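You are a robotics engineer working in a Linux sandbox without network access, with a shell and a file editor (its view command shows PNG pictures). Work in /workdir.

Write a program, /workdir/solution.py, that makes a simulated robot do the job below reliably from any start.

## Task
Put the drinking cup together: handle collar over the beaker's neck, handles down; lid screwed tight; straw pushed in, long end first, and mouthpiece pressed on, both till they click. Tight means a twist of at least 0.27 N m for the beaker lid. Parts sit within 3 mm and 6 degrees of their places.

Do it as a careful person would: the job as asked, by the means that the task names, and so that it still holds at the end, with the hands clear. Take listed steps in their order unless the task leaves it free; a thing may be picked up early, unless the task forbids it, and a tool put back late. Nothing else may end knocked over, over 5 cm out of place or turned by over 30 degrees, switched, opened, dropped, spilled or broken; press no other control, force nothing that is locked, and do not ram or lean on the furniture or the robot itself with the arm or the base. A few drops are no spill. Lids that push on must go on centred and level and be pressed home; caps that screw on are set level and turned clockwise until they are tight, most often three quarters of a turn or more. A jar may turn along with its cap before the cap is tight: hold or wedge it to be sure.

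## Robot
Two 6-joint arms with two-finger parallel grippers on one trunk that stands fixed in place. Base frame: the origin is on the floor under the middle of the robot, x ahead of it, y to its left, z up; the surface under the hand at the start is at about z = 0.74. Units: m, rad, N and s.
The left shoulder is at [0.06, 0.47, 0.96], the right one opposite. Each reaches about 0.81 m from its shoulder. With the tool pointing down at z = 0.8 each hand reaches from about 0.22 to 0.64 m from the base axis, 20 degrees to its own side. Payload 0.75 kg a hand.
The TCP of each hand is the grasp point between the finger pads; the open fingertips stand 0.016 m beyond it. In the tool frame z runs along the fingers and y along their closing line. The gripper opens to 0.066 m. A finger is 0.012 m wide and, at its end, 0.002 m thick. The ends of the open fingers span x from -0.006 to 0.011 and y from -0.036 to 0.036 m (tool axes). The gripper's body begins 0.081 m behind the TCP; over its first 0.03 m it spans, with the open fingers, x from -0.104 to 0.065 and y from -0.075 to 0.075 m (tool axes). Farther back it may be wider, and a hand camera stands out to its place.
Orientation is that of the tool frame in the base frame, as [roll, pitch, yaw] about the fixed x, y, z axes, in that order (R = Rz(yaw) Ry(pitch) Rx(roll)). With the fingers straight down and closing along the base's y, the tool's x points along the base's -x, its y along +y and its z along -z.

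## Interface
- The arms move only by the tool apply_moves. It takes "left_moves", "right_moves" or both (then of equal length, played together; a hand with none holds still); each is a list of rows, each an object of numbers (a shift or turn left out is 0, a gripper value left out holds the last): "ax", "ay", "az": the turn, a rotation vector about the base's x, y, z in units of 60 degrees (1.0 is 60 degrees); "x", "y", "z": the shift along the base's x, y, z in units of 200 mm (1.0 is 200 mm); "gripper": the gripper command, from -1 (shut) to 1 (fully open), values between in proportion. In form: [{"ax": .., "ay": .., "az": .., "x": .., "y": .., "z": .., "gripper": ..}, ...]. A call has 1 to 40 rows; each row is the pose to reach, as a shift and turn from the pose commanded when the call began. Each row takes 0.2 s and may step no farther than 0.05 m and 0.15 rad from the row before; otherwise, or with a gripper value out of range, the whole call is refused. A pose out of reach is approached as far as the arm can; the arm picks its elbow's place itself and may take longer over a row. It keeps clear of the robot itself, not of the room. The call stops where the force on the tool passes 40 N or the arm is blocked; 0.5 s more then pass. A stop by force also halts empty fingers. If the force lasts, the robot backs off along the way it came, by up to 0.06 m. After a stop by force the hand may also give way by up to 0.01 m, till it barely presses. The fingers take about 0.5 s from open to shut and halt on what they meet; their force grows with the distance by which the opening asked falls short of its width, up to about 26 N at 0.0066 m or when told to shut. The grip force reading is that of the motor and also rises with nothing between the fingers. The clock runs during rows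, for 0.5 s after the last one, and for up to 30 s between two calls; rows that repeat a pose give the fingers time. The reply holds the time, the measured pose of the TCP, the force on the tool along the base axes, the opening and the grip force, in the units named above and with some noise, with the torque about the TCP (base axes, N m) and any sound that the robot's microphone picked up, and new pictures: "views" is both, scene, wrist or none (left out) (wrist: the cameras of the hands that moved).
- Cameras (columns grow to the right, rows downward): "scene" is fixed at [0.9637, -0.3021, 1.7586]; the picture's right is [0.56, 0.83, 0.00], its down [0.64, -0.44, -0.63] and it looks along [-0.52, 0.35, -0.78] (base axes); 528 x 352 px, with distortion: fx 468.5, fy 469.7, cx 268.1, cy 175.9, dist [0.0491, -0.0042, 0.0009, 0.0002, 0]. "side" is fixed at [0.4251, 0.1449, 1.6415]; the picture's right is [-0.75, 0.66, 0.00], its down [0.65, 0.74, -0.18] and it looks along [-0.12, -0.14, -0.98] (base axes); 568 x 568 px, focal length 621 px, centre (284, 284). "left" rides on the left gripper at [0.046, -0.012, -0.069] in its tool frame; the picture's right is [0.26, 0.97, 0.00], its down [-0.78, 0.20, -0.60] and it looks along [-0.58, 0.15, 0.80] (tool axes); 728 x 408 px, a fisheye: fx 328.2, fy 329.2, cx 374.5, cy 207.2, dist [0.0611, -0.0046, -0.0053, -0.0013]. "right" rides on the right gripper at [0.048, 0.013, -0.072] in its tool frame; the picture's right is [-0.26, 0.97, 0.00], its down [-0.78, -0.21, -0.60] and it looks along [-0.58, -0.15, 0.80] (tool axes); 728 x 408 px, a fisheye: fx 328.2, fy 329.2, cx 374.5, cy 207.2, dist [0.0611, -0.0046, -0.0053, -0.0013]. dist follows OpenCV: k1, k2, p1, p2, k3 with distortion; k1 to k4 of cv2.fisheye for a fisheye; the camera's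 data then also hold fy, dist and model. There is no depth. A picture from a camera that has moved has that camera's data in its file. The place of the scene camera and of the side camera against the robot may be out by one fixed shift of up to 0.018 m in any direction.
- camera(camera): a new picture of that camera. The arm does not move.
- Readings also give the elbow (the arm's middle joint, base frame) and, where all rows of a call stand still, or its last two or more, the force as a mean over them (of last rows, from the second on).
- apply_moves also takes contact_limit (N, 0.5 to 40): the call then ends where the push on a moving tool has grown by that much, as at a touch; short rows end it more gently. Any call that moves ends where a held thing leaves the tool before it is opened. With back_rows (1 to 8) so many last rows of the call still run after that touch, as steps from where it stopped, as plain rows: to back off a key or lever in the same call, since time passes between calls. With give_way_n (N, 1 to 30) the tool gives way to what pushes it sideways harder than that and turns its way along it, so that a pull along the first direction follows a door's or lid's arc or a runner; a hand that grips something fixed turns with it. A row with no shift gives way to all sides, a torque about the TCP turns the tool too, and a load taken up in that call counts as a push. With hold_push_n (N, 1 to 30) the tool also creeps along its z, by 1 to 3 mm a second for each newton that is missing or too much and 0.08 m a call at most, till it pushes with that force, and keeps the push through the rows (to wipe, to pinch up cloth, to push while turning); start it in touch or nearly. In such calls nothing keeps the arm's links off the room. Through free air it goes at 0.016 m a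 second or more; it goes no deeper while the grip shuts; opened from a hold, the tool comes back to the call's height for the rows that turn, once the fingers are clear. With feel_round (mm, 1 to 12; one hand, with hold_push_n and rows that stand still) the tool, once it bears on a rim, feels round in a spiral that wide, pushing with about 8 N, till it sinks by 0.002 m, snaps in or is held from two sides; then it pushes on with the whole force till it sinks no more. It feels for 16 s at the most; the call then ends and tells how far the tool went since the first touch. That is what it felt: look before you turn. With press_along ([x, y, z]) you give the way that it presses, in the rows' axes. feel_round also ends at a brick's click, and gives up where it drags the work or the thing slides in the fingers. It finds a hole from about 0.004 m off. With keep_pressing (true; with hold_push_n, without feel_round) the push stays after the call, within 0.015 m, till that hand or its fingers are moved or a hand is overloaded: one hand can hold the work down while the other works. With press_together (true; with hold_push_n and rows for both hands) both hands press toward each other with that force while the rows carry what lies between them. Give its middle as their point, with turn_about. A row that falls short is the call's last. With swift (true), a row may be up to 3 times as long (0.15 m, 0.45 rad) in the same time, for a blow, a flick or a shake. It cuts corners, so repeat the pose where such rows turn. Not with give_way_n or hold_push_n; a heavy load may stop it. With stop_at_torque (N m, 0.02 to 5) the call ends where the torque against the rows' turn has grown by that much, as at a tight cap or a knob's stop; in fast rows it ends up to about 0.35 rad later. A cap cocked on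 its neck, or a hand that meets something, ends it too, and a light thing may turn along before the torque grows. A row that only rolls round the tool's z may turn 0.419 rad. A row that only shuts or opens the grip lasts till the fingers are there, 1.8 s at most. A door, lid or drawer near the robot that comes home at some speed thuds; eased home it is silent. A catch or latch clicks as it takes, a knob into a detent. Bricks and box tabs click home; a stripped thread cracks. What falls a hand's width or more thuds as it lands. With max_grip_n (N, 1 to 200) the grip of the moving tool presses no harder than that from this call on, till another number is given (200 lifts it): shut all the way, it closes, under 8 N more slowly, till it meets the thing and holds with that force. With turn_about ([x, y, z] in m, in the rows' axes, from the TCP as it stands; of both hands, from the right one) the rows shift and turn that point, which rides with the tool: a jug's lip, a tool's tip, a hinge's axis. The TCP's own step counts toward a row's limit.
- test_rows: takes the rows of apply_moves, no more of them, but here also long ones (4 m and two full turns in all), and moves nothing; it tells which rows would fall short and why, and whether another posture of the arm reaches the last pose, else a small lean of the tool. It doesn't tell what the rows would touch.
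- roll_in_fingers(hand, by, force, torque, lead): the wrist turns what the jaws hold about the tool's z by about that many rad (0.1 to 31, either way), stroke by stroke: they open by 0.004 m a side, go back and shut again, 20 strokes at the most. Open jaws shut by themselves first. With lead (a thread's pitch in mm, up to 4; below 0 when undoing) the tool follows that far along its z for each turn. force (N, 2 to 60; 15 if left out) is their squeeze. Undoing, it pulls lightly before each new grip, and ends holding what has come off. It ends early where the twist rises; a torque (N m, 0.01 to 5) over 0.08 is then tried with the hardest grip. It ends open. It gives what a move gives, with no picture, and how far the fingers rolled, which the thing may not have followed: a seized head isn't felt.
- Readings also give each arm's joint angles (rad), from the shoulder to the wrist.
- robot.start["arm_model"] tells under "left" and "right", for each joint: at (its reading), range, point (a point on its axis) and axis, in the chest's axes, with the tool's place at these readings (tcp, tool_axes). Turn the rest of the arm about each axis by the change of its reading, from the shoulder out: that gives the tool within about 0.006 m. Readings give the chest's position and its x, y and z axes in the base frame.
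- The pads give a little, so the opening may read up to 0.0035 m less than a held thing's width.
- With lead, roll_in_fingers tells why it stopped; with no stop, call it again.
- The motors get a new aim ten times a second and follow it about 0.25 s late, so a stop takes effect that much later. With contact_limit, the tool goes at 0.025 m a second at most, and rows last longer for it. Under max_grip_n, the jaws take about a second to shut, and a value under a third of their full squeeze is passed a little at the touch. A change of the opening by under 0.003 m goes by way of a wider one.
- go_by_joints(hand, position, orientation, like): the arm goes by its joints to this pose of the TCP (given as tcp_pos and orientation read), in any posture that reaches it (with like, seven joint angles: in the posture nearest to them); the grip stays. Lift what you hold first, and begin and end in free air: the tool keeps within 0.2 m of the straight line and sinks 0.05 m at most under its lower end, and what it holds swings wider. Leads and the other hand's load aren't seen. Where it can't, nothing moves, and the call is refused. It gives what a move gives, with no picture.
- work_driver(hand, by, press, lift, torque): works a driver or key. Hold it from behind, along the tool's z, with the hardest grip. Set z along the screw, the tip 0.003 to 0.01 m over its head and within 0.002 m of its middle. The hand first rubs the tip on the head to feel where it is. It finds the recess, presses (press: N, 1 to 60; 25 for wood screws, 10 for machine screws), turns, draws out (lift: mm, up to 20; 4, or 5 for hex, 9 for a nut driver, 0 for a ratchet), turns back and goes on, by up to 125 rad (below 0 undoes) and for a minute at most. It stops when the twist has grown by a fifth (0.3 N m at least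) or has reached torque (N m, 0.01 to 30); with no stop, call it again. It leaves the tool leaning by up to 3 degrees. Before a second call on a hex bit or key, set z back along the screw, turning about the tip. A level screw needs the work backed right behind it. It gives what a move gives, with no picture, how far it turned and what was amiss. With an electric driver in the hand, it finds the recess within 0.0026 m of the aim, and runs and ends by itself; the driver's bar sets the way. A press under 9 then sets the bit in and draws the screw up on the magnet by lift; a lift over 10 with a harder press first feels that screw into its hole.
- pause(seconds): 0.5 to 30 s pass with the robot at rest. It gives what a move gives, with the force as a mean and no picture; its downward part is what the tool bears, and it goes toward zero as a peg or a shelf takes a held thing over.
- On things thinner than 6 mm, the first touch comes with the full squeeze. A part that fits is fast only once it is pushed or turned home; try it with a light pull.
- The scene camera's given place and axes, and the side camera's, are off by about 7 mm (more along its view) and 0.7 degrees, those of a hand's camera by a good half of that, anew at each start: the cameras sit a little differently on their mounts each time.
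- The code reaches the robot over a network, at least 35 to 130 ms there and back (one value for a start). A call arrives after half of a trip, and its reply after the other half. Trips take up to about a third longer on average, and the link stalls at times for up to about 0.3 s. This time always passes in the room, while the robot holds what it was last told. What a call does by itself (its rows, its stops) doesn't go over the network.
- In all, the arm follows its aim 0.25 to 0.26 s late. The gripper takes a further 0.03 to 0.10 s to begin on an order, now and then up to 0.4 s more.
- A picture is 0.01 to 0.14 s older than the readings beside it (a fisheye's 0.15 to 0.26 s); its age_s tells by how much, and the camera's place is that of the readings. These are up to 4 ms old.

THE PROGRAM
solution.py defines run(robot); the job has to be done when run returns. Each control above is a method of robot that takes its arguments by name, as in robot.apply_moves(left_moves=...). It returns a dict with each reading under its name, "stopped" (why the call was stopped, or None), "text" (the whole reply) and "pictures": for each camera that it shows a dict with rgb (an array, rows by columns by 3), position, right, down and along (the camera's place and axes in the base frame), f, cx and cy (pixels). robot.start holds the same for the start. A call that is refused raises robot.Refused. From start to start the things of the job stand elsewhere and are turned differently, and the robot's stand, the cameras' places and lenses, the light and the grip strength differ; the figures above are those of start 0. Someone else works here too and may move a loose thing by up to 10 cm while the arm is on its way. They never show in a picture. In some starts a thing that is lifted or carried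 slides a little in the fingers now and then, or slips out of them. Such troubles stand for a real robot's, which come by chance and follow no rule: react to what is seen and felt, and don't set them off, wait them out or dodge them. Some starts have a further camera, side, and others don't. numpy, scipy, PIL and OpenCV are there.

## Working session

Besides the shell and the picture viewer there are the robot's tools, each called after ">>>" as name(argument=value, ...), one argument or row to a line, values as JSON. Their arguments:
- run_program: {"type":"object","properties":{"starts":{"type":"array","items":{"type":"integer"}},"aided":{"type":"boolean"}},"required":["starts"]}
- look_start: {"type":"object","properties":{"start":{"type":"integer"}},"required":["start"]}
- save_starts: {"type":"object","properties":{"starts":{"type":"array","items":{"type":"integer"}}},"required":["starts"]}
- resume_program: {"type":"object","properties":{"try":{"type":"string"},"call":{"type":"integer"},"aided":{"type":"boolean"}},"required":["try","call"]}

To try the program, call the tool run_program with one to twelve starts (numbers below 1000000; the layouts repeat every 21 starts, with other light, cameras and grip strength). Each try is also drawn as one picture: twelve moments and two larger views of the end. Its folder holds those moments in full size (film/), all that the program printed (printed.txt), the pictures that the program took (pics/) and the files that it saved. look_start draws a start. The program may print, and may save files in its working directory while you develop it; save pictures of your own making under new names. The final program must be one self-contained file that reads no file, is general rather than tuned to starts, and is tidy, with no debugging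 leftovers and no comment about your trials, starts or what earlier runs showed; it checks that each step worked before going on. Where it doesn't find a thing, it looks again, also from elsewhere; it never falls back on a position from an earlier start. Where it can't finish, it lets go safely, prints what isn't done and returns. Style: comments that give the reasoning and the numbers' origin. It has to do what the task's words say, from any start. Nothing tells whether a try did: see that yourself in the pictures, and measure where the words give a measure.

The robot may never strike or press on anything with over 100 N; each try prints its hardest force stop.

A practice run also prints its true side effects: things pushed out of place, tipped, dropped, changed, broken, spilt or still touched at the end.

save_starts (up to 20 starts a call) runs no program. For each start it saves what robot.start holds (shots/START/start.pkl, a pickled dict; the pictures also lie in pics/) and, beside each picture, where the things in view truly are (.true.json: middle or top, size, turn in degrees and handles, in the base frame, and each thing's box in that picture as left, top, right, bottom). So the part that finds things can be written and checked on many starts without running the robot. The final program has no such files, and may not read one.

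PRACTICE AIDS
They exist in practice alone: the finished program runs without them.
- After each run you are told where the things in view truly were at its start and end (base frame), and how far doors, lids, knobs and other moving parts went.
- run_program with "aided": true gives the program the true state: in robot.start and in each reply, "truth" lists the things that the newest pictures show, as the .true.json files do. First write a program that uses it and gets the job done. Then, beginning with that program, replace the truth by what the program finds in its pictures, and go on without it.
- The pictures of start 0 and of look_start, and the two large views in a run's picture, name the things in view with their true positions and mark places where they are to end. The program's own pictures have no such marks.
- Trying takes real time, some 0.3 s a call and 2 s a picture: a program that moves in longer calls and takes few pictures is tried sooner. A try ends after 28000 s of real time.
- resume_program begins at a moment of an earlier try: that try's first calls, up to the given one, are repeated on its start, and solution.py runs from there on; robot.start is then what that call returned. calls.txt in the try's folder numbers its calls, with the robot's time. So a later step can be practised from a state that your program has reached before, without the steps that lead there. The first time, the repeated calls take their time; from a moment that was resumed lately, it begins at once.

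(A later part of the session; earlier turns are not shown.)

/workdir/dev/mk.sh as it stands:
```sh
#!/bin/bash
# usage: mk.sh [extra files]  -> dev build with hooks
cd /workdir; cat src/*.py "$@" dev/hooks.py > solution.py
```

>>> run_program(
  starts=[2113,2119,2120,2109,2112,2117,2111,2118,2108,2102,2106,2114],
)

```text
start 2113: the program ran to its end; ended at 353 s after 280 calls; force stops 0; side effects: none; picture: runs/023_start2113/film.png
truly, at the start (base frame, m): drinking beaker middle [0.352, -0.084, 0.789], turned -4.0 degrees; handle collar middle [0.581, 0.191, 0.771], turned -9.0 degrees; beaker lid middle [0.456, 0.213, 0.753], turned 20.0 degrees; valve straw middle [0.474, 0.053, 0.808], turned -53.0 degrees; mouthpiece middle [0.501, 0.018, 0.778], turned -53.0 degrees; foam ball middle [0.476, -0.101, 0.772], turned -87.0 degrees; second target rod middle [0.552, -0.096, 0.774], turned to -0.0 degrees (shut 0.0, open 8.0); straw holder middle [0.488, 0.036, 0.756], turned -53.0 degrees; foam ball middle [0.508, -0.292, 0.773], turned -75.0 degrees; lid middle [0.58, 0.43, 0.9], turned -60.0 degrees; tumbler middle [0.445, 0.43, 0.786], turned -90.0 degrees; fifth target rod middle [0.567, -0.277, 0.774], turned to 0.0 degrees (shut 0.0, open 8.0); travel mug middle [0.58, 0.43, 0.816], turned -60.0 degrees; foam ball middle [0.641, 0.013, 0.772], turned -83.0 degrees; fourth target rod middle [0.547, -0.427, 0.772], turned to 0.0 degrees (shut 0.0, open 8.0); first target rod middle [0.701, 0.02, 0.774], turned to -0.0 degrees (shut 0.0, open 8.0)
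truly, at the end (base frame, m): drinking beaker middle [0.35, -0.083, 0.789], turned -7.0 degrees; handle collar middle [0.35, -0.083, 0.793], turned -35.0 degrees; beaker lid middle [0.35, -0.083, 0.837], turned -167.0 degrees; valve straw middle [0.35, -0.083, 0.824], turned -67.0 degrees; mouthpiece middle [0.35, -0.083, 0.893], turned -59.0 degrees; tumbler middle [0.445, 0.43, 0.786], turned -90.0 degrees; foam ball middle [0.508, -0.292, 0.773], turned -75.0 degrees; lid middle [0.58, 0.43, 0.9], turned -60.0 degrees; foam ball middle [0.465, -0.488, 0.77], turned -53.0 degrees; foam ball middle [0.476, -0.101, 0.772], turned -87.0 degrees; fifth target rod middle [0.567, -0.277, 0.774], turned to 0.0 degrees (shut 0.0, open 8.0); fourth target rod middle [0.547, -0.427, 0.772], turned to 0.0 degrees (shut 0.0, open 8.0); travel mug middle [0.58, 0.43, 0.816], turned -60.0 degrees; foam ball middle [0.47, -0.577, 0.783], turned -57.0 degrees; second target rod middle [0.552, -0.096, 0.774], turned to -0.0 degrees (shut 0.0, open 8.0); sixth target rod middle [0.547, -0.527, 0.783], turned to 0.0 degrees (shut 0.0, open 8.0)
truly, parts that move: second target rod turns from 0 (shut) to 8 (open) degrees: -0 at the start, -0 to -0 on the way, -0 at the end; fifth target rod turns from 0 (shut) to 8 (open) degrees: 0 at the start, 0 to 0 on the way, 0 at the end; fourth target rod turns from 0 (shut) to 8 (open) degrees: 0 at the start, 0 to 0 on the way, 0 at the end; first target rod turns from 0 (shut) to 8 (open) degrees: -0 at the start, -0 to -0 on the way, -0 at the end; sixth target rod turns from 0 (shut) to 8 (open) degrees: 0 at the start, 0 to 0 on the way, 0 at the end; fifth servo bracket turns from -1 (shut) to 90 (open) degrees: -1.4 at the start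, -1.4 to -1.4 on the way, -1.4 at the end; second servo bracket turns from -1 (shut) to 90 (open) degrees: -1.2 at the start, -1.2 to -1.2 on the way, -1.2 at the end

start 2119: the program ran to its end; ended at 381 s after 287 calls; force stops 0; side effects: none; picture: runs/023_start2119/film.png
truly, at the start (base frame, m): drinking beaker middle [0.36, -0.006, 0.789], turned -98.0 degrees; handle collar middle [0.508, 0.074, 0.771], turned -150.0 degrees; beaker lid middle [0.452, 0.187, 0.753], turned -77.0 degrees; valve straw middle [0.336, -0.096, 0.808], turned -65.0 degrees; mouthpiece middle [0.355, -0.136, 0.778], turned -65.0 degrees; straw holder middle [0.345, -0.116, 0.756], turned -65.0 degrees; tumbler middle [0.495, 0.28, 0.786], turned -90.0 degrees; foam ball middle [0.526, -0.251, 0.772], turned -87.0 degrees; lid middle [0.63, 0.28, 0.9], turned -60.0 degrees; second target rod middle [0.602, -0.246, 0.774], turned to -0.0 degrees (shut 0.0, open 8.0); travel mug middle [0.63, 0.28, 0.816], turned -60.0 degrees; wooden peg middle [0.48, 0.45, 0.77], turned -90.0 degrees; foam ball middle [0.691, -0.137, 0.772], turned -83.0 degrees
truly, at the end (base frame, m): drinking beaker middle [0.35, -0.006, 0.789], turned 126.0 degrees; handle collar middle [0.35, -0.006, 0.793], turned 9.0 degrees; beaker lid middle [0.35, -0.006, 0.837], turned -47.0 degrees; valve straw middle [0.35, -0.006, 0.824], turned -48.0 degrees; mouthpiece middle [0.35, -0.006, 0.893], turned -68.0 degrees; tumbler middle [0.495, 0.28, 0.786], turned -90.0 degrees; straw holder middle [0.345, -0.117, 0.756], turned -64.0 degrees; foam ball middle [0.526, -0.251, 0.772], turned -87.0 degrees; lid middle [0.63, 0.28, 0.9], turned -60.0 degrees; foam ball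 middle [0.558, -0.442, 0.773], turned -75.0 degrees; travel mug middle [0.63, 0.28, 0.816], turned -60.0 degrees; second target rod middle [0.602, -0.246, 0.774], turned to -0.0 degrees (shut 0.0, open 8.0); fifth target rod middle [0.617, -0.427, 0.774], turned to 0.0 degrees (shut 0.0, open 8.0)
truly, parts that move: second target rod turns from 0 (shut) to 8 (open) degrees: -0 at the start, -0 to -0 on the way, -0 at the end; first target rod turns from 0 (shut) to 8 (open) degrees: -0 at the start, -0 to -0 on the way, -0 at the end; fifth target rod turns from 0 (shut) to 8 (open) degrees: 0 at the start, 0 to 0 on the way, 0 at the end; fourth target rod turns from 0 (shut) to 8 (open) degrees: 0 at the start, 0 to 0 on the way, 0 at the end

start 2120: the program ran to its end; ended at 424 s after 325 calls; force stops 0; side effects: none; picture: runs/023_start2120/film.png
truly, at the start (base frame, m): drinking beaker middle [0.45, 0.019, 0.789], turned -36.0 degrees; handle collar middle [0.631, 0.106, 0.771], turned 99.0 degrees; beaker lid middle [0.493, 0.206, 0.753], turned -103.0 degrees; valve straw middle [0.322, -0.037, 0.808], turned -123.0 degrees; mouthpiece middle [0.298, -0.074, 0.778], turned -123.0 degrees; lid middle [0.58, 0.33, 0.9], turned -60.0 degrees; straw holder middle [0.31, -0.056, 0.756], turned -123.0 degrees; tumbler middle [0.445, 0.33, 0.786], turned -90.0 degrees; foam ball middle [0.476, -0.201, 0.772], turned -87.0 degrees; travel mug middle [0.58, 0.33, 0.816], turned -60.0 degrees; second target rod middle [0.552, -0.196, 0.774], turned to -0.0 degrees (shut 0.0, open 8.0); wooden peg middle [0.43, 0.5, 0.77], turned -90.0 degrees; foam ball middle [0.641, -0.087, 0.772], turned -83.0 degrees; foam ball middle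 [0.508, -0.392, 0.773], turned -75.0 degrees; wooden peg middle [0.564, 0.482, 0.776], turned -90.0 degrees; fifth target rod middle [0.567, -0.377, 0.774], turned to 0.0 degrees (shut 0.0, open 8.0)
truly, at the end (base frame, m): drinking beaker middle [0.414, 0.063, 0.789], turned -39.0 degrees; handle collar middle [0.414, 0.063, 0.793], turned 35.0 degrees; beaker lid middle [0.414, 0.063, 0.837], turned 67.0 degrees; valve straw middle [0.414, 0.063, 0.824], turned -127.0 degrees; mouthpiece middle [0.414, 0.063, 0.893], turned -125.0 degrees; tumbler middle [0.445, 0.33, 0.786], turned -90.0 degrees; lid middle [0.58, 0.33, 0.9], turned -60.0 degrees; foam ball middle [0.476, -0.201, 0.772], turned -87.0 degrees; foam ball middle [0.508, -0.392, 0.773], turned -75.0 degrees; wooden peg middle [0.43, 0.5, 0.77], turned -90.0 degrees; travel mug middle [0.58, 0.33, 0.816], turned -60.0 degrees; straw holder middle [0.31, -0.056, 0.756], turned -123.0 degrees; second target rod middle [0.552, -0.196, 0.774], turned to -0.0 degrees (shut 0.0, open 8.0); fifth target rod middle [0.567, -0.377, 0.774], turned to 0.0 degrees (shut 0.0, open 8.0); wooden peg middle [0.43, 0.57, 0.77], turned -90.0 degrees; wooden peg middle [0.564, 0.482, 0.776], turned -90.0 degrees
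truly, parts that move: second target rod turns from 0 (shut) to 8 (open) degrees: -0 at the start, -0 to -0 on the way, -0 at the end; fifth target rod turns from 0 (shut) to 8 (open) degrees: 0 at the start, 0 to 0 on the way, 0 at the end; first target rod turns from 0 (shut) to 8 (open) degrees: -0 at the start, -0 to -0 on the way, -0 at the end; fourth target rod turns from 0 (shut) to 8 (open) degrees: 0 at the start, 0 to 0 on the way, 0 at the end; seventh target button slides from 0 (shut) to 3 (open) mm: -0 at the start, -0 to -0 on the way, -0 at the end; first servo bracket turns from -2 (shut) to 90 (open) degrees: -1.6 at the start, -1.6 to -1.6 on the way, -1.6 at the end; second servo bracket turns from -1 (shut) to 90 (open) degrees: -1.2 at the start, -1.2 to -1.2 on the way, -1.2 at the end; sixth target button slides from 0 (shut) to 3 (open) mm: -0 at the start, -0 to -0 on the way, -0 at the end
Setback: the collar isn't where it was

start 2109: the program ran to its end; ended at 380 s after 301 calls; force stops 0; side effects: none; picture: runs/023_start2109/film.png
truly, at the start (base frame, m): drinking beaker middle [0.263, -0.047, 0.789], turned -77.0 degrees; handle collar middle [0.681, 0.181, 0.771], turned 153.0 degrees; beaker lid middle [0.461, 0.227, 0.753], turned 79.0 degrees; valve straw middle [0.278, 0.11, 0.808], turned -50.0 degrees; mouthpiece middle [0.306, 0.076, 0.778], turned -50.0 degrees; foam ball middle [0.476, -0.101, 0.772], turned -87.0 degrees; second target rod middle [0.552, -0.096, 0.774], turned to -0.0 degrees (shut 0.0, open 8.0); straw holder middle [0.292, 0.093, 0.756], turned -50.0 degrees; foam ball middle [0.508, -0.292, 0.773], turned -75.0 degrees; lid middle [0.58, 0.43, 0.9], turned -60.0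 degrees; fifth target rod middle [0.567, -0.277, 0.774], turned to 0.0 degrees (shut 0.0, open 8.0); tumbler middle [0.445, 0.43, 0.786], turned -90.0 degrees; foam ball middle [0.641, 0.013, 0.772], turned -83.0 degrees; travel mug middle [0.58, 0.43, 0.816], turned -60.0 degrees; first target rod middle [0.701, 0.02, 0.774], turned to -0.0 degrees (shut 0.0, open 8.0); fourth target rod middle [0.547, -0.427, 0.772], turned to 0.0 degrees (shut 0.0, open 8.0)
truly, at the end (base frame, m): drinking beaker middle [0.264, -0.046, 0.789], turned -74.0 degrees; handle collar middle [0.265, -0.046, 0.793], turned 30.0 degrees; beaker lid middle [0.264, -0.046, 0.837], turned -111.0 degrees; valve straw middle [0.264, -0.046, 0.824], turned -36.0 degrees; mouthpiece middle [0.264, -0.046, 0.893], turned -48.0 degrees; tumbler middle [0.445, 0.43, 0.786], turned -90.0 degrees; foam ball middle [0.508, -0.292, 0.773], turned -75.0 degrees; lid middle [0.58, 0.43, 0.9], turned -60.0 degrees; straw holder middle [0.291, 0.093, 0.756], turned -50.0 degrees; foam ball middle [0.465, -0.488, 0.77], turned -53.0 degrees; fifth target rod middle [0.567, -0.277, 0.774], turned to 0.0 degrees (shut 0.0, open 8.0); foam ball middle [0.476, -0.101, 0.772], turned -87.0 degrees; fourth target rod middle [0.547, -0.427, 0.772], turned to 0.0 degrees (shut 0.0, open 8.0); travel mug middle [0.58, 0.43, 0.816], turned -60.0 degrees; foam ball middle [0.47, -0.577, 0.783], turned -57.0 degrees; second target rod middle [0.552, -0.096, 0.774], turned to -0.0 degrees (shut 0.0, open 8.0)
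truly, parts that move: second target rod turns from 0 (shut) to 8 (open) degrees: -0 at the start, -0 to -0 on the way, -0 at the end; fifth target rod turns from 0 (shut) to 8 (open) degrees: 0 at the start, 0 to 0 on the way, 0 at the end; first target rod turns from 0 (shut) to 8 (open) degrees: -0 at the start, -0 to -0 on the way, -0 at the end; fourth target rod turns from 0 (shut) to 8 (open) degrees: 0 at the start, 0 to 0 on the way, 0 at the end; sixth target rod turns from 0 (shut) to 8 (open) degrees: 0 at the start, 0 to 0 on the way, 0 at the end; seventh target button slides from 0 (shut) to 3 (open) mm: -0 at the start, -0 to -0 on the way, -0 at the end; first servo bracket turns from -2 (shut) to 90 (open) degrees: -1.6 at the start, -1.6 to -1.6 on the way, -1.6 at the end; sixth target button slides from 0 (shut) to 3 (open) mm: -0 at the start, -0 to -0 on the way, -0 at the end
Setback: the lid isn't where it was

start 2112: the program ran to its end; ended at 604 s after 228 calls; force stops 0; side effects: none; picture: runs/023_start2112/film.png
truly, at the start (base frame, m): drinking beaker middle [0.394, 0.027, 0.789], turned -105.0 degrees; handle collar middle [0.568, 0.071, 0.771], turned 25.0 degrees; beaker lid middle [0.414, 0.181, 0.753], turned -31.0 degrees; valve straw middle [0.496, -0.07, 0.808], turned -94.0 degrees; mouthpiece middle [0.493, -0.114, 0.778], turned -94.0 degrees; foam ball middle [0.476, -0.201, 0.772], turned -87.0 degrees; straw holder middle [0.494, -0.092, 0.756], turned -94.0 degrees; second target rod middle [0.552, -0.196, 0.774], turned to -0.0 degrees (shut 0.0, open 8.0); foam ball middle [0.508, -0.392, 0.773], turned -75.0 degrees; lid middle [0.58, 0.33, 0.9], turned -60.0 degrees; tumbler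 middle [0.445, 0.33, 0.786], turned -90.0 degrees; fifth target rod middle [0.567, -0.377, 0.774], turned to 0.0 degrees (shut 0.0, open 8.0); foam ball middle [0.641, -0.087, 0.772], turned -83.0 degrees; travel mug middle [0.58, 0.33, 0.816], turned -60.0 degrees; first target rod middle [0.701, -0.08, 0.774], turned to -0.0 degrees (shut 0.0, open 8.0)
truly, at the end (base frame, m): drinking beaker middle [0.394, 0.027, 0.789], turned -105.0 degrees; handle collar middle [0.379, 0.029, 0.78], turned -71.0 degrees; beaker lid middle [0.414, 0.181, 0.753], turned -31.0 degrees; valve straw middle [0.496, -0.07, 0.808], turned -94.0 degrees; mouthpiece middle [0.493, -0.114, 0.778], turned -94.0 degrees; tumbler middle [0.445, 0.33, 0.786], turned -90.0 degrees; lid middle [0.58, 0.33, 0.9], turned -60.0 degrees; foam ball middle [0.476, -0.201, 0.772], turned -87.0 degrees; foam ball middle [0.508, -0.392, 0.773], turned -75.0 degrees; wooden peg middle [0.43, 0.5, 0.77], turned -90.0 degrees; travel mug middle [0.58, 0.33, 0.816], turned -60.0 degrees; second target rod middle [0.552, -0.196, 0.774], turned to -0.0 degrees (shut 0.0, open 8.0); fifth target rod middle [0.567, -0.377, 0.774], turned to 0.0 degrees (shut 0.0, open 8.0); wooden peg middle [0.43, 0.57, 0.77], turned -90.0 degrees; straw holder middle [0.494, -0.092, 0.756], turned -94.0 degrees; wooden peg middle [0.564, 0.482, 0.776], turned -90.0 degrees
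truly, parts that move: second target rod turns from 0 (shut) to 8 (open) degrees: -0 at the start, -0 to -0 on the way, -0 at the end; fifth target rod turns from 0 (shut) to 8 (open) degrees: 0 at the start, 0 to 0 on the way, 0 at the end; first target rod turns from 0 (shut) to 8 (open) degrees: -0 at the start, -0 to -0 on the way, -0 at the end; fourth target rod turns from 0 (shut) to 8 (open) degrees: 0 at the start, 0 to 0 on the way, 0 at the end; first servo bracket turns from -2 (shut) to 90 (open) degrees: -1.6 at the start, -1.6 to -1.6 on the way, -1.6 at the end; sixth target rod turns from 0 (shut) to 8 (open) degrees: 0 at the start, 0 to 0 on the way, 0 at the end; fifth servo bracket turns from -1 (shut) to 90 (open) degrees: -1.4 at the start, -1.4 to -1.4 on the way, -1.4 at the end
Setback: the right hand fell short: stopped in row 1 (left hand): the held thing left the tool; the commanded pose is now the measured one
Setback: no hand can take the collar as it lies
Setback: no hand can take the collar as it lies
Setback: no hand can take the collar as it lies
Setback: no hand can take the collar as it lies
Setback: no hand can take the collar as it lies
Setback: no hand can take the collar as it lies
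Setback: no hand can take the collar as it lies
Setback: no hand can take the collar as it lies
Setback: no hand can take the collar as it lies
Setback: no hand can take the collar as it lies
Setback: no hand can take the collar as it lies
Setback: no hand can take the collar as it lies
Setback: no hand can take the collar as it lies
Setback: no hand can take the collar as it lies
Setback: no hand can take the collar as it lies
Not done: the collar isn't fitted.
Not done: the lid isn't fitted.
Not done: the straw isn't fitted.
Not done: the mouthpiece isn't fitted.

start 2117: the program ran to its end; ended at 350 s after 272 calls; force stops 0; side effects: none; picture: runs/023_start2117/film.png
truly, at the start (base frame, m): drinking beaker middle [0.377, 0.111, 0.789], turned 65.0 degrees; handle collar middle [0.637, 0.175, 0.771], turned 125.0 degrees; beaker lid middle [0.452, 0.232, 0.753], turned 15.0 degrees; valve straw middle [0.32, 0.001, 0.808], turned -117.0 degrees; mouthpiece middle [0.3, -0.038, 0.778], turned -117.0 degrees; straw holder middle [0.31, -0.019, 0.756], turned -117.0 degrees; foam ball middle [0.476, -0.151, 0.772], turned -87.0 degrees; lid middle [0.58, 0.38, 0.9], turned -60.0 degrees; tumbler middle [0.445, 0.38, 0.786], turned -90.0 degrees; second target rod middle [0.552, -0.146, 0.774], turned to -0.0 degrees (shut 0.0, open 8.0); travel mug middle [0.58, 0.38, 0.816], turned -60.0 degrees; wooden peg middle [0.43, 0.55, 0.77], turned -90.0 degrees; foam ball middle [0.641, -0.037, 0.772], turned -83.0 degrees; foam ball middle [0.508, -0.342, 0.773], turned -75.0 degrees; fifth target rod middle [0.567, -0.327, 0.774], turned to 0.0 degrees (shut 0.0, open 8.0); wooden peg middle [0.564, 0.532, 0.776], turned -90.0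 degrees
truly, at the end (base frame, m): drinking beaker middle [0.373, 0.113, 0.789], turned 59.0 degrees; handle collar middle [0.374, 0.113, 0.793], turned 50.0 degrees; beaker lid middle [0.373, 0.113, 0.837], turned -178.0 degrees; valve straw middle [0.373, 0.113, 0.824], turned -113.0 degrees; mouthpiece middle [0.373, 0.113, 0.893], turned -115.0 degrees; tumbler middle [0.445, 0.38, 0.786], turned -90.0 degrees; lid middle [0.58, 0.38, 0.9], turned -60.0 degrees; foam ball middle [0.508, -0.342, 0.773], turned -75.0 degrees; foam ball middle [0.476, -0.151, 0.772], turned -87.0 degrees; travel mug middle [0.58, 0.38, 0.816], turned -60.0 degrees; fifth target rod middle [0.567, -0.327, 0.774], turned to 0.0 degrees (shut 0.0, open 8.0); wooden peg middle [0.43, 0.55, 0.77], turned -90.0 degrees; second target rod middle [0.552, -0.146, 0.774], turned to -0.0 degrees (shut 0.0, open 8.0); foam ball middle [0.465, -0.538, 0.77], turned -53.0 degrees; straw holder middle [0.309, -0.019, 0.756], turned -117.0 degrees; fourth target rod middle [0.547, -0.477, 0.772], turned to 0.0 degrees (shut 0.0, open 8.0)
truly, parts that move: second target rod turns from 0 (shut) to 8 (open) degrees: -0 at the start, -0 to -0 on the way, -0 at the end; fifth target rod turns from 0 (shut) to 8 (open) degrees: 0 at the start, 0 to 0 on the way, 0 at the end; first target rod turns from 0 (shut) to 8 (open) degrees: -0 at the start, -0 to -0 on the way, -0 at the end; fourth target rod turns from 0 (shut) to 8 (open) degrees: 0 at the start, 0 to 0 on the way, 0 at the end; seventh target button slides from 0 (shut) to 3 (open) mm: -0 at the start, -0 to -0 on the way, -0 at the end; sixth target button slides from 0 (shut) to 3 (open) mm: -0 at the start, -0 to -0 on the way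, -0 at the end; speed dial turns from -40 (shut) to 40 (open) degrees: 40 at the start, 40 to 40 on the way, 40 at the end; first servo bracket turns from -2 (shut) to 90 (open) degrees: -1.6 at the start, -1.6 to -1.6 on the way, -1.6 at the end
Setback: the collar isn't where it was

start 2111: the program ran to its end; ended at 377 s after 295 calls; force stops 0; side effects: none; picture: runs/023_start2111/film.png
truly, at the start (base frame, m): drinking beaker middle [0.48, 0.063, 0.789], turned 146.0 degrees; handle collar middle [0.658, 0.107, 0.771], turned 158.0 degrees; beaker lid middle [0.38, 0.217, 0.753], turned 140.0 degrees; valve straw middle [0.319, -0.054, 0.808], turned -71.0 degrees; mouthpiece middle [0.333, -0.096, 0.778], turned -71.0 degrees; straw holder middle [0.326, -0.075, 0.756], turned -71.0 degrees; foam ball middle [0.476, -0.201, 0.772], turned -87.0 degrees; lid middle [0.58, 0.33, 0.9], turned -60.0 degrees; tumbler middle [0.445, 0.33, 0.786], turned -90.0 degrees; second target rod middle [0.552, -0.196, 0.774], turned to -0.0 degrees (shut 0.0, open 8.0); travel mug middle [0.58, 0.33, 0.816], turned -60.0 degrees; foam ball middle [0.641, -0.087, 0.772], turned -83.0 degrees; foam ball middle [0.508, -0.392, 0.773], turned -75.0 degrees; wooden peg middle [0.43, 0.5, 0.77], turned -90.0 degrees; fifth target rod middle [0.567, -0.377, 0.774], turned to 0.0 degrees (shut 0.0, open 8.0); wooden peg middle [0.564, 0.482, 0.776], turned -90.0 degrees
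truly, at the end (base frame, m): drinking beaker middle [0.286, 0.079, 0.789], turned 143.0 degrees; handle collar middle [0.286, 0.079, 0.793], turned 82.0 degrees; beaker lid middle [0.286, 0.079, 0.837], turned -53.0 degrees; valve straw middle [0.286, 0.079, 0.824], turned -74.0 degrees; mouthpiece middle [0.286, 0.079, 0.893], turned -92.0 degrees; tumbler middle [0.445, 0.33, 0.786], turned -90.0 degrees; lid middle [0.58, 0.33, 0.9], turned -60.0 degrees; foam ball middle [0.476, -0.201, 0.772], turned -87.0 degrees; foam ball middle [0.508, -0.392, 0.773], turned -75.0 degrees; wooden peg middle [0.43, 0.5, 0.77], turned -90.0 degrees; straw holder middle [0.327, -0.075, 0.756], turned -71.0 degrees; travel mug middle [0.58, 0.33, 0.816], turned -60.0 degrees; second target rod middle [0.552, -0.196, 0.774], turned to -0.0 degrees (shut 0.0, open 8.0); fifth target rod middle [0.567, -0.377, 0.774], turned to 0.0 degrees (shut 0.0, open 8.0); wooden peg middle [0.43, 0.57, 0.77], turned -90.0 degrees; wooden peg middle [0.564, 0.482, 0.776], turned -90.0 degrees
truly, parts that move: second target rod turns from 0 (shut) to 8 (open) degrees: -0 at the start, -0 to -0 on the way, -0 at the end; fifth target rod turns from 0 (shut) to 8 (open) degrees: 0 at the start, 0 to 0 on the way, 0 at the end; first target rod turns from 0 (shut) to 8 (open) degrees: -0 at the start, -0 to -0 on the way, -0 at the end; fourth target rod turns from 0 (shut) to 8 (open) degrees: 0 at the start, 0 to 0 on the way, 0 at the end; first servo bracket turns from -2 (shut) to 90 (open) degrees: -1.6 at the start, -1.6 to -1.6 on the way, -1.6 at the end; seventh target button slides from 0 (shut) to 3 (open) mm: -0 at the start, -0 to -0 on the way, -0 at the end; sixth target button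 slides from 0 (shut) to 3 (open) mm: -0 at the start, -0 to -0 on the way, -0 at the end

start 2118: the program ran to its end; ended at 373 s after 275 calls; force stops 0; side effects: none; picture: runs/023_start2118/film.png
truly, at the start (base frame, m): drinking beaker middle [0.445, -0.031, 0.789], turned -96.0 degrees; handle collar middle [0.612, 0.072, 0.771], turned 114.0 degrees; beaker lid middle [0.381, 0.104, 0.753], turned 34.0 degrees; valve straw middle [0.472, -0.113, 0.808], turned -76.0 degrees; mouthpiece middle [0.482, -0.156, 0.778], turned -76.0 degrees; foam ball middle [0.476, -0.251, 0.772], turned -87.0 degrees; second target rod middle [0.552, -0.246, 0.774], turned to -0.0 degrees (shut 0.0, open 8.0); straw holder middle [0.477, -0.135, 0.756], turned -76.0 degrees; foam ball middle [0.508, -0.442, 0.773], turned -75.0 degrees; fifth target rod middle [0.567, -0.427, 0.774], turned to 0.0 degrees (shut 0.0, open 8.0); lid middle [0.58, 0.28, 0.9], turned -60.0 degrees; tumbler middle [0.445, 0.28, 0.786], turned -90.0 degrees; foam ball middle [0.641, -0.137, 0.772], turned -83.0 degrees; travel mug middle [0.58, 0.28, 0.816], turned -60.0 degrees; first target rod middle [0.701, -0.13, 0.774], turned to -0.0 degrees (shut 0.0, open 8.0); fifth servo bracket middle [0.735, -0.384, 0.779], turned to -1.4 degrees (shut -1.0, open 90.0)
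truly, at the end (base frame, m): drinking beaker middle [0.297, -0.041, 0.789], turned -109.0 degrees; handle collar middle [0.297, -0.041, 0.793], turned 111.0 degrees; beaker lid middle [0.297, -0.041, 0.837], turned -175.0 degrees; valve straw middle [0.297, -0.041, 0.824], turned -72.0 degrees; mouthpiece middle [0.297, -0.041, 0.893], turned -62.0 degrees; tumbler middle [0.445, 0.28, 0.786], turned -90.0 degrees; lid middle [0.58, 0.28, 0.9], turned -60.0 degrees; foam ball middle [0.476, -0.251, 0.772], turned -87.0 degrees; wooden peg middle [0.43, 0.45, 0.77], turned -90.0 degrees; travel mug middle [0.58, 0.28, 0.816], turned -60.0 degrees; foam ball middle [0.508, -0.442, 0.773], turned -75.0 degrees; second target rod middle [0.552, -0.246, 0.774], turned to -0.0 degrees (shut 0.0, open 8.0); straw holder middle [0.476, -0.135, 0.756], turned -77.0 degrees; fifth target rod middle [0.567, -0.427, 0.774], turned to 0.0 degrees (shut 0.0, open 8.0); peg board middle [0.54, 0.48, 0.753], turned -90.0 degrees; fourth target rod middle [0.547, -0.577, 0.772], turned to 0.0 degrees (shut 0.0, open 8.0)
truly, parts that move: second target rod turns from 0 (shut) to 8 (open) degrees: -0 at the start, -0 to -0 on the way, -0 at the end; fifth target rod turns from 0 (shut) to 8 (open) degrees: 0 at the start, 0 to 0 on the way, 0 at the end; first target rod turns from 0 (shut) to 8 (open) degrees: -0 at the start, -0 to -0 on the way, -0 at the end; fifth servo bracket turns from -1 (shut) to 90 (open) degrees: -1.4 at the start, -1.4 to -1.4 on the way, -1.4 at the end; seventh target button slides from 0 (shut) to 3 (open) mm: -0 at the start, -0 to -0 on the way, -0 at the end; sixth target button slides from 0 (shut) to 3 (open) mm: -0 at the start, -0 to -0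 on the way, -0 at the end; fifth target button slides from 0 (shut) to 3 (open) mm: -0 at the start, -0 to -0 on the way, -0 at the end; speed dial turns from -40 (shut) to 40 (open) degrees: 40 at the start, 40 to 40 on the way, 40 at the end

start 2108: the program ran to its end; ended at 371 s after 280 calls; force stops 0; side effects: none; picture: runs/023_start2108/film.png
truly, at the start (base frame, m): drinking beaker middle [0.456, 0.035, 0.789], turned 170.0 degrees; handle collar middle [0.567, 0.1, 0.771], turned -78.0 degrees; beaker lid middle [0.466, 0.152, 0.753], turned -14.0 degrees; valve straw middle [0.415, -0.067, 0.808], turned -103.0 degrees; mouthpiece middle [0.405, -0.11, 0.778], turned -103.0 degrees; straw holder middle [0.41, -0.089, 0.756], turned -103.0 degrees; foam ball middle [0.476, -0.201, 0.772], turned -87.0 degrees; second target rod middle [0.552, -0.196, 0.774], turned to -0.0 degrees (shut 0.0, open 8.0); tumbler middle [0.445, 0.33, 0.786], turned -90.0 degrees; lid middle [0.58, 0.33, 0.9], turned -60.0 degrees; travel mug middle [0.58, 0.33, 0.816], turned -60.0 degrees; foam ball middle [0.641, -0.087, 0.772], turned -83.0 degrees; foam ball middle [0.508, -0.392, 0.773], turned -75.0 degrees; fifth target rod middle [0.567, -0.377, 0.774], turned to 0.0 degrees (shut 0.0, open 8.0); first target rod middle [0.701, -0.08, 0.774], turned to -0.0 degrees (shut 0.0, open 8.0); wooden peg middle [0.43, 0.5, 0.77], turned -90.0 degrees
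truly, at the end (base frame, m): drinking beaker middle [0.406, 0.041, 0.789], turned 169.0 degrees; handle collar middle [0.406, 0.042, 0.793], turned -84.0 degrees; beaker lid middle [0.406, 0.041, 0.837], turned 159.0 degrees; valve straw middle [0.406, 0.041, 0.824], turned -121.0 degrees; mouthpiece middle [0.406, 0.041, 0.893], turned -124.0 degrees; tumbler middle [0.445, 0.33, 0.786], turned -90.0 degrees; lid middle [0.58, 0.33, 0.9], turned -60.0 degrees; foam ball middle [0.476, -0.201, 0.772], turned -87.0 degrees; foam ball middle [0.508, -0.392, 0.773], turned -75.0 degrees; wooden peg middle [0.43, 0.5, 0.77], turned -90.0 degrees; travel mug middle [0.58, 0.33, 0.816], turned -60.0 degrees; straw holder middle [0.41, -0.089, 0.756], turned -104.0 degrees; second target rod middle [0.552, -0.196, 0.774], turned to -0.0 degrees (shut 0.0, open 8.0); fifth target rod middle [0.567, -0.377, 0.774], turned to 0.0 degrees (shut 0.0, open 8.0); wooden peg middle [0.564, 0.482, 0.776], turned -90.0 degrees; foam ball middle [0.465, -0.588, 0.77], turned -53.0 degrees
truly, parts that move: second target rod turns from 0 (shut) to 8 (open) degrees: -0 at the start, -0 to -0 on the way, -0 at the end; fifth target rod turns from 0 (shut) to 8 (open) degrees: 0 at the start, 0 to 0 on the way, 0 at the end; first target rod turns from 0 (shut) to 8 (open) degrees: -0 at the start, -0 to -0 on the way, -0 at the end; fourth target rod turns from 0 (shut) to 8 (open) degrees: 0 at the start, 0 to 0 on the way, 0 at the end; seventh target button slides from 0 (shut) to 3 (open) mm: -0 at the start, -0 to -0 on the way, -0 at the end
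Setback: the beaker isn't where it was

start 2102: the program ran to its end; ended at 370 s after 298 calls; force stops 0; side effects: none; picture: runs/023_start2102/film.png
truly, at the start (base frame, m): drinking beaker middle [0.395, 0.142, 0.789], turned 115.0 degrees; handle collar middle [0.672, 0.159, 0.771], turned 153.0 degrees; beaker lid middle [0.516, 0.18, 0.753], turned 101.0 degrees; valve straw middle [0.429, 0.038, 0.808], turned -59.0 degrees; mouthpiece middle [0.451, 0.0, 0.778], turned -59.0 degrees; tumbler middle [0.495, 0.38, 0.786], turned -90.0 degrees; lid middle [0.63, 0.38, 0.9], turned -60.0 degrees; straw holder middle [0.44, 0.019, 0.756], turned -59.0 degrees; foam ball middle [0.526, -0.151, 0.772], turned -87.0 degrees; travel mug middle [0.63, 0.38, 0.816], turned -60.0 degrees; wooden peg middle [0.48, 0.55, 0.77], turned -90.0 degrees; second target rod middle [0.602, -0.146, 0.774], turned to -0.0 degrees (shut 0.0, open 8.0)
truly, at the end (base frame, m): drinking beaker middle [0.39, 0.145, 0.789], turned 108.0 degrees; handle collar middle [0.391, 0.145, 0.793], turned 156.0 degrees; beaker lid middle [0.39, 0.145, 0.837], turned -93.0 degrees; valve straw middle [0.39, 0.145, 0.824], turned -55.0 degrees; mouthpiece middle [0.39, 0.145, 0.893], turned -62.0 degrees; tumbler middle [0.495, 0.38, 0.786], turned -90.0 degrees; lid middle [0.63, 0.38, 0.9], turned -60.0 degrees; foam ball middle [0.558, -0.342, 0.773], turned -75.0 degrees; foam ball middle [0.526, -0.151, 0.772], turned -87.0 degrees; wooden peg middle [0.48, 0.55, 0.77], turned -90.0 degrees; travel mug middle [0.63, 0.38, 0.816], turned -60.0 degrees; fifth target rod middle [0.617, -0.327, 0.774], turned to 0.0 degrees (shut 0.0, open 8.0); foam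 ball middle [0.515, -0.538, 0.77], turned -53.0 degrees; straw holder middle [0.44, 0.019, 0.756], turned -59.0 degrees; second target rod middle [0.602, -0.146, 0.774], turned to -0.0 degrees (shut 0.0, open 8.0); fourth target rod middle [0.597, -0.477, 0.772], turned to 0.0 degrees (shut 0.0, open 8.0)
truly, parts that move: second target rod turns from 0 (shut) to 8 (open) degrees: -0 at the start, -0 to -0 on the way, -0 at the end; first target rod turns from 0 (shut) to 8 (open) degrees: -0 at the start, -0 to -0 on the way, -0 at the end; fifth target rod turns from 0 (shut) to 8 (open) degrees: 0 at the start, 0 to 0 on the way, 0 at the end; fourth target rod turns from 0 (shut) to 8 (open) degrees: 0 at the start, 0 to 0 on the way, 0 at the end; sixth target button slides from 0 (shut) to 3 (open) mm: -0 at the start, -0 to -0 on the way, -0 at the end; seventh target button slides from 0 (shut) to 3 (open) mm: -0 at the start, -0 to -0 on the way, -0 at the end; second servo bracket turns from -1 (shut) to 90 (open) degrees: -1.2 at the start, -1.2 to -1.2 on the way, -1.2 at the end

start 2106: the program ran to its end; ended at 348 s after 290 calls; force stops 0; side effects: none; picture: runs/023_start2106/film.png
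truly, at the start (base frame, m): drinking beaker middle [0.392, 0.047, 0.789], turned -107.0 degrees; handle collar middle [0.679, 0.132, 0.771], turned -56.0 degrees; beaker lid middle [0.496, 0.123, 0.753], turned 170.0 degrees; valve straw middle [0.329, -0.037, 0.808], turned -102.0 degrees; mouthpiece middle [0.32, -0.08, 0.778], turned -102.0 degrees; straw holder middle [0.324, -0.058, 0.756], turned -102.0 degrees; lid middle [0.58, 0.33, 0.9], turned -60.0 degrees; tumbler middle [0.445, 0.33, 0.786], turned -90.0 degrees; foam ball middle [0.476, -0.201, 0.772], turned -87.0 degrees; travel mug middle [0.58, 0.33, 0.816], turned -60.0 degrees; second target rod middle [0.552, -0.196, 0.774], turned to -0.0 degrees (shut 0.0, open 8.0)
truly, at the end (base frame, m): drinking beaker middle [0.393, 0.045, 0.789], turned -111.0 degrees; handle collar middle [0.394, 0.044, 0.793], turned -16.0 degrees; beaker lid middle [0.393, 0.045, 0.837], turned -12.0 degrees; valve straw middle [0.393, 0.045, 0.824], turned -89.0 degrees; mouthpiece middle [0.393, 0.045, 0.893], turned -96.0 degrees; tumbler middle [0.445, 0.33, 0.786], turned -90.0 degrees; lid middle [0.58, 0.33, 0.9], turned -60.0 degrees; foam ball middle [0.476, -0.201, 0.772], turned -87.0 degrees; foam ball middle [0.508, -0.392, 0.773], turned -75.0 degrees; wooden peg middle [0.43, 0.5, 0.77], turned -90.0 degrees; travel mug middle [0.58, 0.33, 0.816], turned -60.0 degrees; straw holder middle [0.326, -0.058, 0.756], turned -103.0 degrees; second target rod middle [0.552, -0.196, 0.774], turned to -0.0 degrees (shut 0.0, open 8.0); fifth target rod middle [0.567, -0.377, 0.774], turned to 0.0 degrees (shut 0.0, open 8.0); wooden peg middle [0.43, 0.57, 0.77], turned -90.0 degrees; wooden peg middle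 [0.564, 0.482, 0.776], turned -90.0 degrees
truly, parts that move: second target rod turns from 0 (shut) to 8 (open) degrees: -0 at the start, -0 to -0 on the way, -0 at the end; first target rod turns from 0 (shut) to 8 (open) degrees: -0 at the start, -0 to -0 on the way, -0 at the end; fifth target rod turns from 0 (shut) to 8 (open) degrees: 0 at the start, 0 to 0 on the way, 0 at the end; seventh target button slides from 0 (shut) to 3 (open) mm: -0 at the start, -0 to -0 on the way, -0 at the end; sixth target button slides from 0 (shut) to 3 (open) mm: -0 at the start, -0 to -0 on the way, -0 at the end; speed dial turns from -40 (shut) to 40 (open) degrees: 40 at the start, 40 to 40 on the way, 40 at the end; fifth target button slides from 0 (shut) to 3 (open) mm: -0 at the start, -0 to -0 on the way, -0 at the end; fourth target rod turns from 0 (shut) to 8 (open) degrees: 0 at the start, 0 to 0 on the way, 0 at the end

start 2114: the program ran to its end; ended at 386 s after 295 calls; force stops 0; side effects: none; picture: runs/023_start2114/film.png
truly, at the start (base frame, m): drinking beaker middle [0.421, 0.036, 0.789], turned 91.0 degrees; handle collar middle [0.586, 0.086, 0.771], turned -66.0 degrees; beaker lid middle [0.448, 0.169, 0.753], turned -169.0 degrees; valve straw middle [0.358, -0.088, 0.808], turned -117.0 degrees; mouthpiece middle [0.338, -0.127, 0.778], turned -117.0 degrees; lid middle [0.58, 0.33, 0.9], turned -60.0 degrees; straw holder middle [0.348, -0.107, 0.756], turned -117.0 degrees; tumbler middle [0.445, 0.33, 0.786], turned -90.0 degrees; foam ball middle [0.476, -0.201, 0.772], turned -87.0 degrees; travel mug middle [0.58, 0.33, 0.816], turned -60.0 degrees; second target rod middle [0.552, -0.196, 0.774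], turned to -0.0 degrees (shut 0.0, open 8.0); wooden peg middle [0.43, 0.5, 0.77], turned -90.0 degrees; foam ball middle [0.508, -0.392, 0.773], turned -75.0 degrees; foam ball middle [0.641, -0.087, 0.772], turned -83.0 degrees; wooden peg middle [0.564, 0.482, 0.776], turned -90.0 degrees; fifth target rod middle [0.567, -0.377, 0.774], turned to 0.0 degrees (shut 0.0, open 8.0)
truly, at the end (base frame, m): drinking beaker middle [0.421, 0.038, 0.789], turned 87.0 degrees; handle collar middle [0.42, 0.037, 0.793], turned -66.0 degrees; beaker lid middle [0.421, 0.038, 0.837], turned 1.0 degrees; valve straw middle [0.421, 0.038, 0.824], turned -153.0 degrees; mouthpiece middle [0.421, 0.038, 0.893], turned -113.0 degrees; tumbler middle [0.445, 0.33, 0.786], turned -90.0 degrees; lid middle [0.58, 0.33, 0.9], turned -60.0 degrees; foam ball middle [0.476, -0.201, 0.772], turned -87.0 degrees; straw holder middle [0.347, -0.107, 0.756], turned -116.0 degrees; foam ball middle [0.508, -0.392, 0.773], turned -75.0 degrees; wooden peg middle [0.43, 0.5, 0.77], turned -90.0 degrees; travel mug middle [0.58, 0.33, 0.816], turned -60.0 degrees; second target rod middle [0.552, -0.196, 0.774], turned to -0.0 degrees (shut 0.0, open 8.0); fifth target rod middle [0.567, -0.377, 0.774], turned to 0.0 degrees (shut 0.0, open 8.0); wooden peg middle [0.43, 0.57, 0.77], turned -90.0 degrees; wooden peg middle [0.564, 0.482, 0.776], turned -90.0 degrees
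truly, parts that move: second target rod turns from 0 (shut) to 8 (open) degrees: -0 at the start, -0 to -0 on the way, -0 at the end; fifth target rod turns from 0 (shut) to 8 (open) degrees: 0 at the start, 0 to 0 on the way, 0 at the end; first target rod turns from 0 (shut) to 8 (open) degrees: -0 at the start, -0 to -0 on the way, -0 at the end; seventh target button slides from 0 (shut) to 3 (open) mm: -0 at the start, -0 to -0 on the way, -0 at the end; fourth target rod turns from 0 (shut) to 8 (open) degrees: 0 at the start, 0 to 0 on the way, 0 at the end; fifth servo bracket turns from -1 (shut) to 90 (open) degrees: -1.4 at the start, -1.4 to -1.4 on the way, -1.4 at the end; second servo bracket turns from -1 (shut) to 90 (open) degrees: -1.2 at the start, -1.2 to -1.2 on the way, -1.2 at the end
```

```bash
cd /workdir; ls runs/023_start2112 runs/023_start2112/film | tr '\n' ' '; ls runs/023_start2112/pics | tail -4; sed -n 150,152p runs/023_start2119/calls.txt | cut -c1-250; python3 -c "
import cv2
im=cv2.imread('runs/023_start2112/film.png'); cv2.imwrite('/tmp/m.png',im[:600])"
```

```text
runs/023_start2112: calls.txt film film.png pics printed.txt solution.py  runs/023_start2112/film: 00_0s.png 01_25s.png 02_55s.png 03_84s.png 04_102s.png 05_161s.png 06_198s.png 07_270s.png 08_324s.png 09_409s.png 10_503s.png 11_604s.png 257_left.json
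257_left.png
260_right.json
260_right.png
150 197.2 s camera
151 198.6 s apply_moves
152 200.1 s apply_moves
```

View /tmp/m.png

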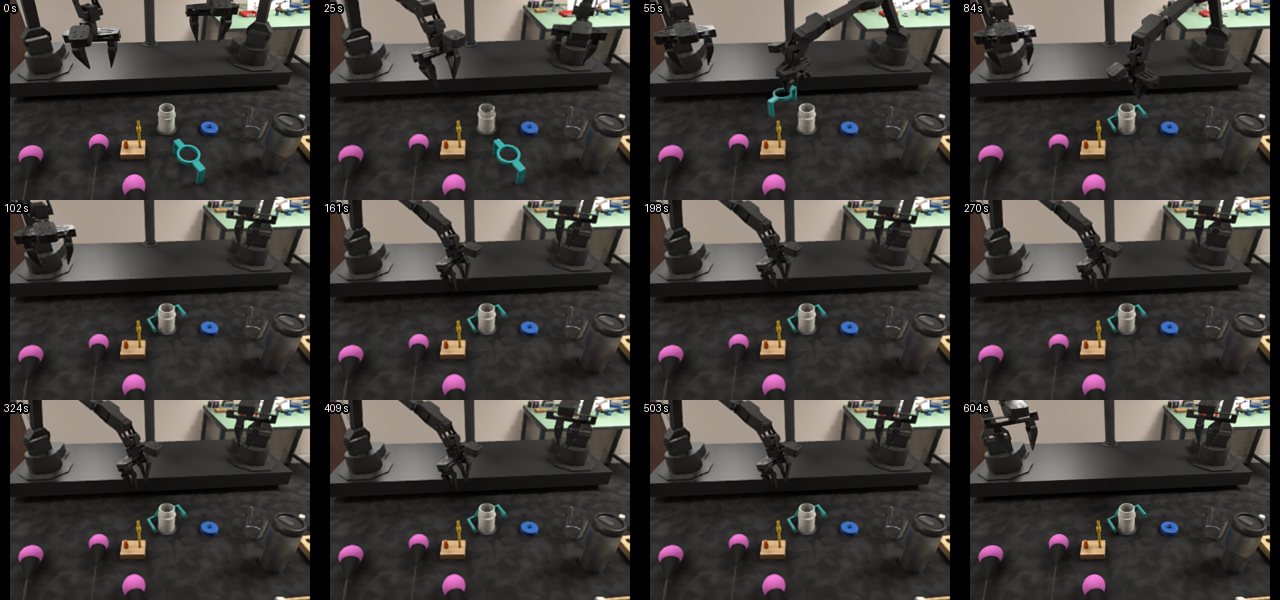

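```bash
cd /workdir && echo 'MOST_SETBACKS = 4' > dev/few.py && dev/mk.sh dev/few.py && python3 -c "
import cv2,numpy as np
cv2.imwrite('/tmp/m.png',np.hstack([cv2.imread('runs/023_start2112/pics/'+f)[40:330,190:560] for f in ('257_left.png','260_right.png')]))"
```

```text
(no output)
```

View /tmp/m.png

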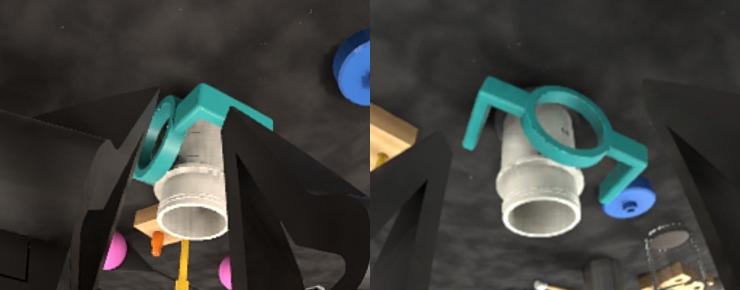

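>>> run_program(
  starts=[2112,2119],
  aided=true,
)

```text
start 2112: the program ran to its end; ended at 364 s after 269 calls; force stops 0; side effects: none; picture: runs/024_start2112/film.png
truly, at the start (base frame, m): drinking beaker middle [0.394, 0.027, 0.789], turned -105.0 degrees; handle collar middle [0.568, 0.071, 0.771], turned 25.0 degrees; beaker lid middle [0.414, 0.181, 0.753], turned -31.0 degrees; valve straw middle [0.496, -0.07, 0.808], turned -94.0 degrees; mouthpiece middle [0.493, -0.114, 0.778], turned -94.0 degrees; foam ball middle [0.476, -0.201, 0.772], turned -87.0 degrees; straw holder middle [0.494, -0.092, 0.756], turned -94.0 degrees; second target rod middle [0.552, -0.196, 0.774], turned to -0.0 degrees (shut 0.0, open 8.0); foam ball middle [0.508, -0.392, 0.773], turned -75.0 degrees; lid middle [0.58, 0.33, 0.9], turned -60.0 degrees; tumbler middle [0.445, 0.33, 0.786], turned -90.0 degrees; fifth target rod middle [0.567, -0.377, 0.774], turned to 0.0 degrees (shut 0.0, open 8.0); foam ball middle [0.641, -0.087, 0.772], turned -83.0 degrees; travel mug middle [0.58, 0.33, 0.816], turned -60.0 degrees; first target rod middle [0.701, -0.08, 0.774], turned to -0.0 degrees (shut 0.0, open 8.0)
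truly, at the end (base frame, m): drinking beaker middle [0.394, 0.027, 0.789], turned -107.0 degrees; handle collar middle [0.393, 0.026, 0.793], turned -63.0 degrees; beaker lid middle [0.394, 0.027, 0.837], turned 148.0 degrees; valve straw middle [0.394, 0.027, 0.824], turned -97.0 degrees; mouthpiece middle [0.394, 0.027, 0.893], turned -92.0 degrees; tumbler middle [0.445, 0.33, 0.786], turned -90.0 degrees; lid middle [0.58, 0.33, 0.9], turned -60.0 degrees; foam ball middle [0.476, -0.201, 0.772], turned -87.0 degrees; foam ball middle [0.508, -0.392, 0.773], turned -75.0 degrees; wooden peg middle [0.43, 0.5, 0.77], turned -90.0 degrees; travel mug middle [0.58, 0.33, 0.816], turned -60.0 degrees; second target rod middle [0.552, -0.196, 0.774], turned to -0.0 degrees (shut 0.0, open 8.0); fifth target rod middle [0.567, -0.377, 0.774], turned to 0.0 degrees (shut 0.0, open 8.0); wooden peg middle [0.43, 0.57, 0.77], turned -90.0 degrees; straw holder middle [0.494, -0.092, 0.756], turned -94.0 degrees; foam ball middle [0.464, -0.588, 0.77], turned -53.0 degrees
truly, parts that move: second target rod turns from 0 (shut) to 8 (open) degrees: -0 at the start, -0 to -0 on the way, -0 at the end; fifth target rod turns from 0 (shut) to 8 (open) degrees: 0 at the start, 0 to 0 on the way, 0 at the end; first target rod turns from 0 (shut) to 8 (open) degrees: -0 at the start, -0 to -0 on the way, -0 at the end; fourth target rod turns from 0 (shut) to 8 (open) degrees: 0 at the start, 0 to 0 on the way, 0 at the end; first servo bracket turns from -2 (shut) to 90 (open) degrees: -1.6 at the start, -1.6 to -1.6 on the way, -1.6 at the end; sixth target rod turns from 0 (shut) to 8 (open) degrees: 0 at the start, 0 to 0 on the way, 0 at the end; fifth servo bracket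 turns from -1 (shut) to 90 (open) degrees: -1.4 at the start, -1.4 to -1.4 on the way, -1.4 at the end; second servo bracket turns from -1 (shut) to 90 (open) degrees: -1.2 at the start, -1.2 to -1.2 on the way, -1.2 at the end

start 2119: the program ran to its end; ended at 339 s after 283 calls; force stops 0; side effects: none; picture: runs/024_start2119/film.png
truly, at the start (base frame, m): drinking beaker middle [0.36, -0.006, 0.789], turned -98.0 degrees; handle collar middle [0.508, 0.074, 0.771], turned -150.0 degrees; beaker lid middle [0.452, 0.187, 0.753], turned -77.0 degrees; valve straw middle [0.336, -0.096, 0.808], turned -65.0 degrees; mouthpiece middle [0.355, -0.136, 0.778], turned -65.0 degrees; straw holder middle [0.345, -0.116, 0.756], turned -65.0 degrees; tumbler middle [0.495, 0.28, 0.786], turned -90.0 degrees; foam ball middle [0.526, -0.251, 0.772], turned -87.0 degrees; lid middle [0.63, 0.28, 0.9], turned -60.0 degrees; second target rod middle [0.602, -0.246, 0.774], turned to -0.0 degrees (shut 0.0, open 8.0); travel mug middle [0.63, 0.28, 0.816], turned -60.0 degrees; wooden peg middle [0.48, 0.45, 0.77], turned -90.0 degrees; foam ball middle [0.691, -0.137, 0.772], turned -83.0 degrees
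truly, at the end (base frame, m): drinking beaker middle [0.356, -0.008, 0.789], turned -107.0 degrees; handle collar middle [0.355, -0.009, 0.793], turned 145.0 degrees; beaker lid middle [0.356, -0.008, 0.837], turned 17.0 degrees; valve straw middle [0.356, -0.008, 0.824], turned -9.0 degrees; mouthpiece middle [0.356, -0.008, 0.893], turned -67.0 degrees; tumbler middle [0.495, 0.28, 0.786], turned -90.0 degrees; straw holder middle [0.345, -0.116, 0.756], turned -65.0 degrees; foam ball middle [0.526, -0.251, 0.772], turned -87.0 degrees; lid middle [0.63, 0.28, 0.9], turned -60.0 degrees; foam ball middle [0.558, -0.442, 0.773], turned -75.0 degrees; travel mug middle [0.63, 0.28, 0.816], turned -60.0 degrees; second target rod middle [0.602, -0.246, 0.774], turned to -0.0 degrees (shut 0.0, open 8.0); fifth target rod middle [0.617, -0.427, 0.774], turned to 0.0 degrees (shut 0.0, open 8.0)
truly, parts that move: second target rod turns from 0 (shut) to 8 (open) degrees: -0 at the start, -0 to -0 on the way, -0 at the end; first target rod turns from 0 (shut) to 8 (open) degrees: -0 at the start, -0 to -0 on the way, -0 at the end; fifth target rod turns from 0 (shut) to 8 (open) degrees: 0 at the start, 0 to 0 on the way, 0 at the end; fourth target rod turns from 0 (shut) to 8 (open) degrees: 0 at the start, 0 to 0 on the way, 0 at the end
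```

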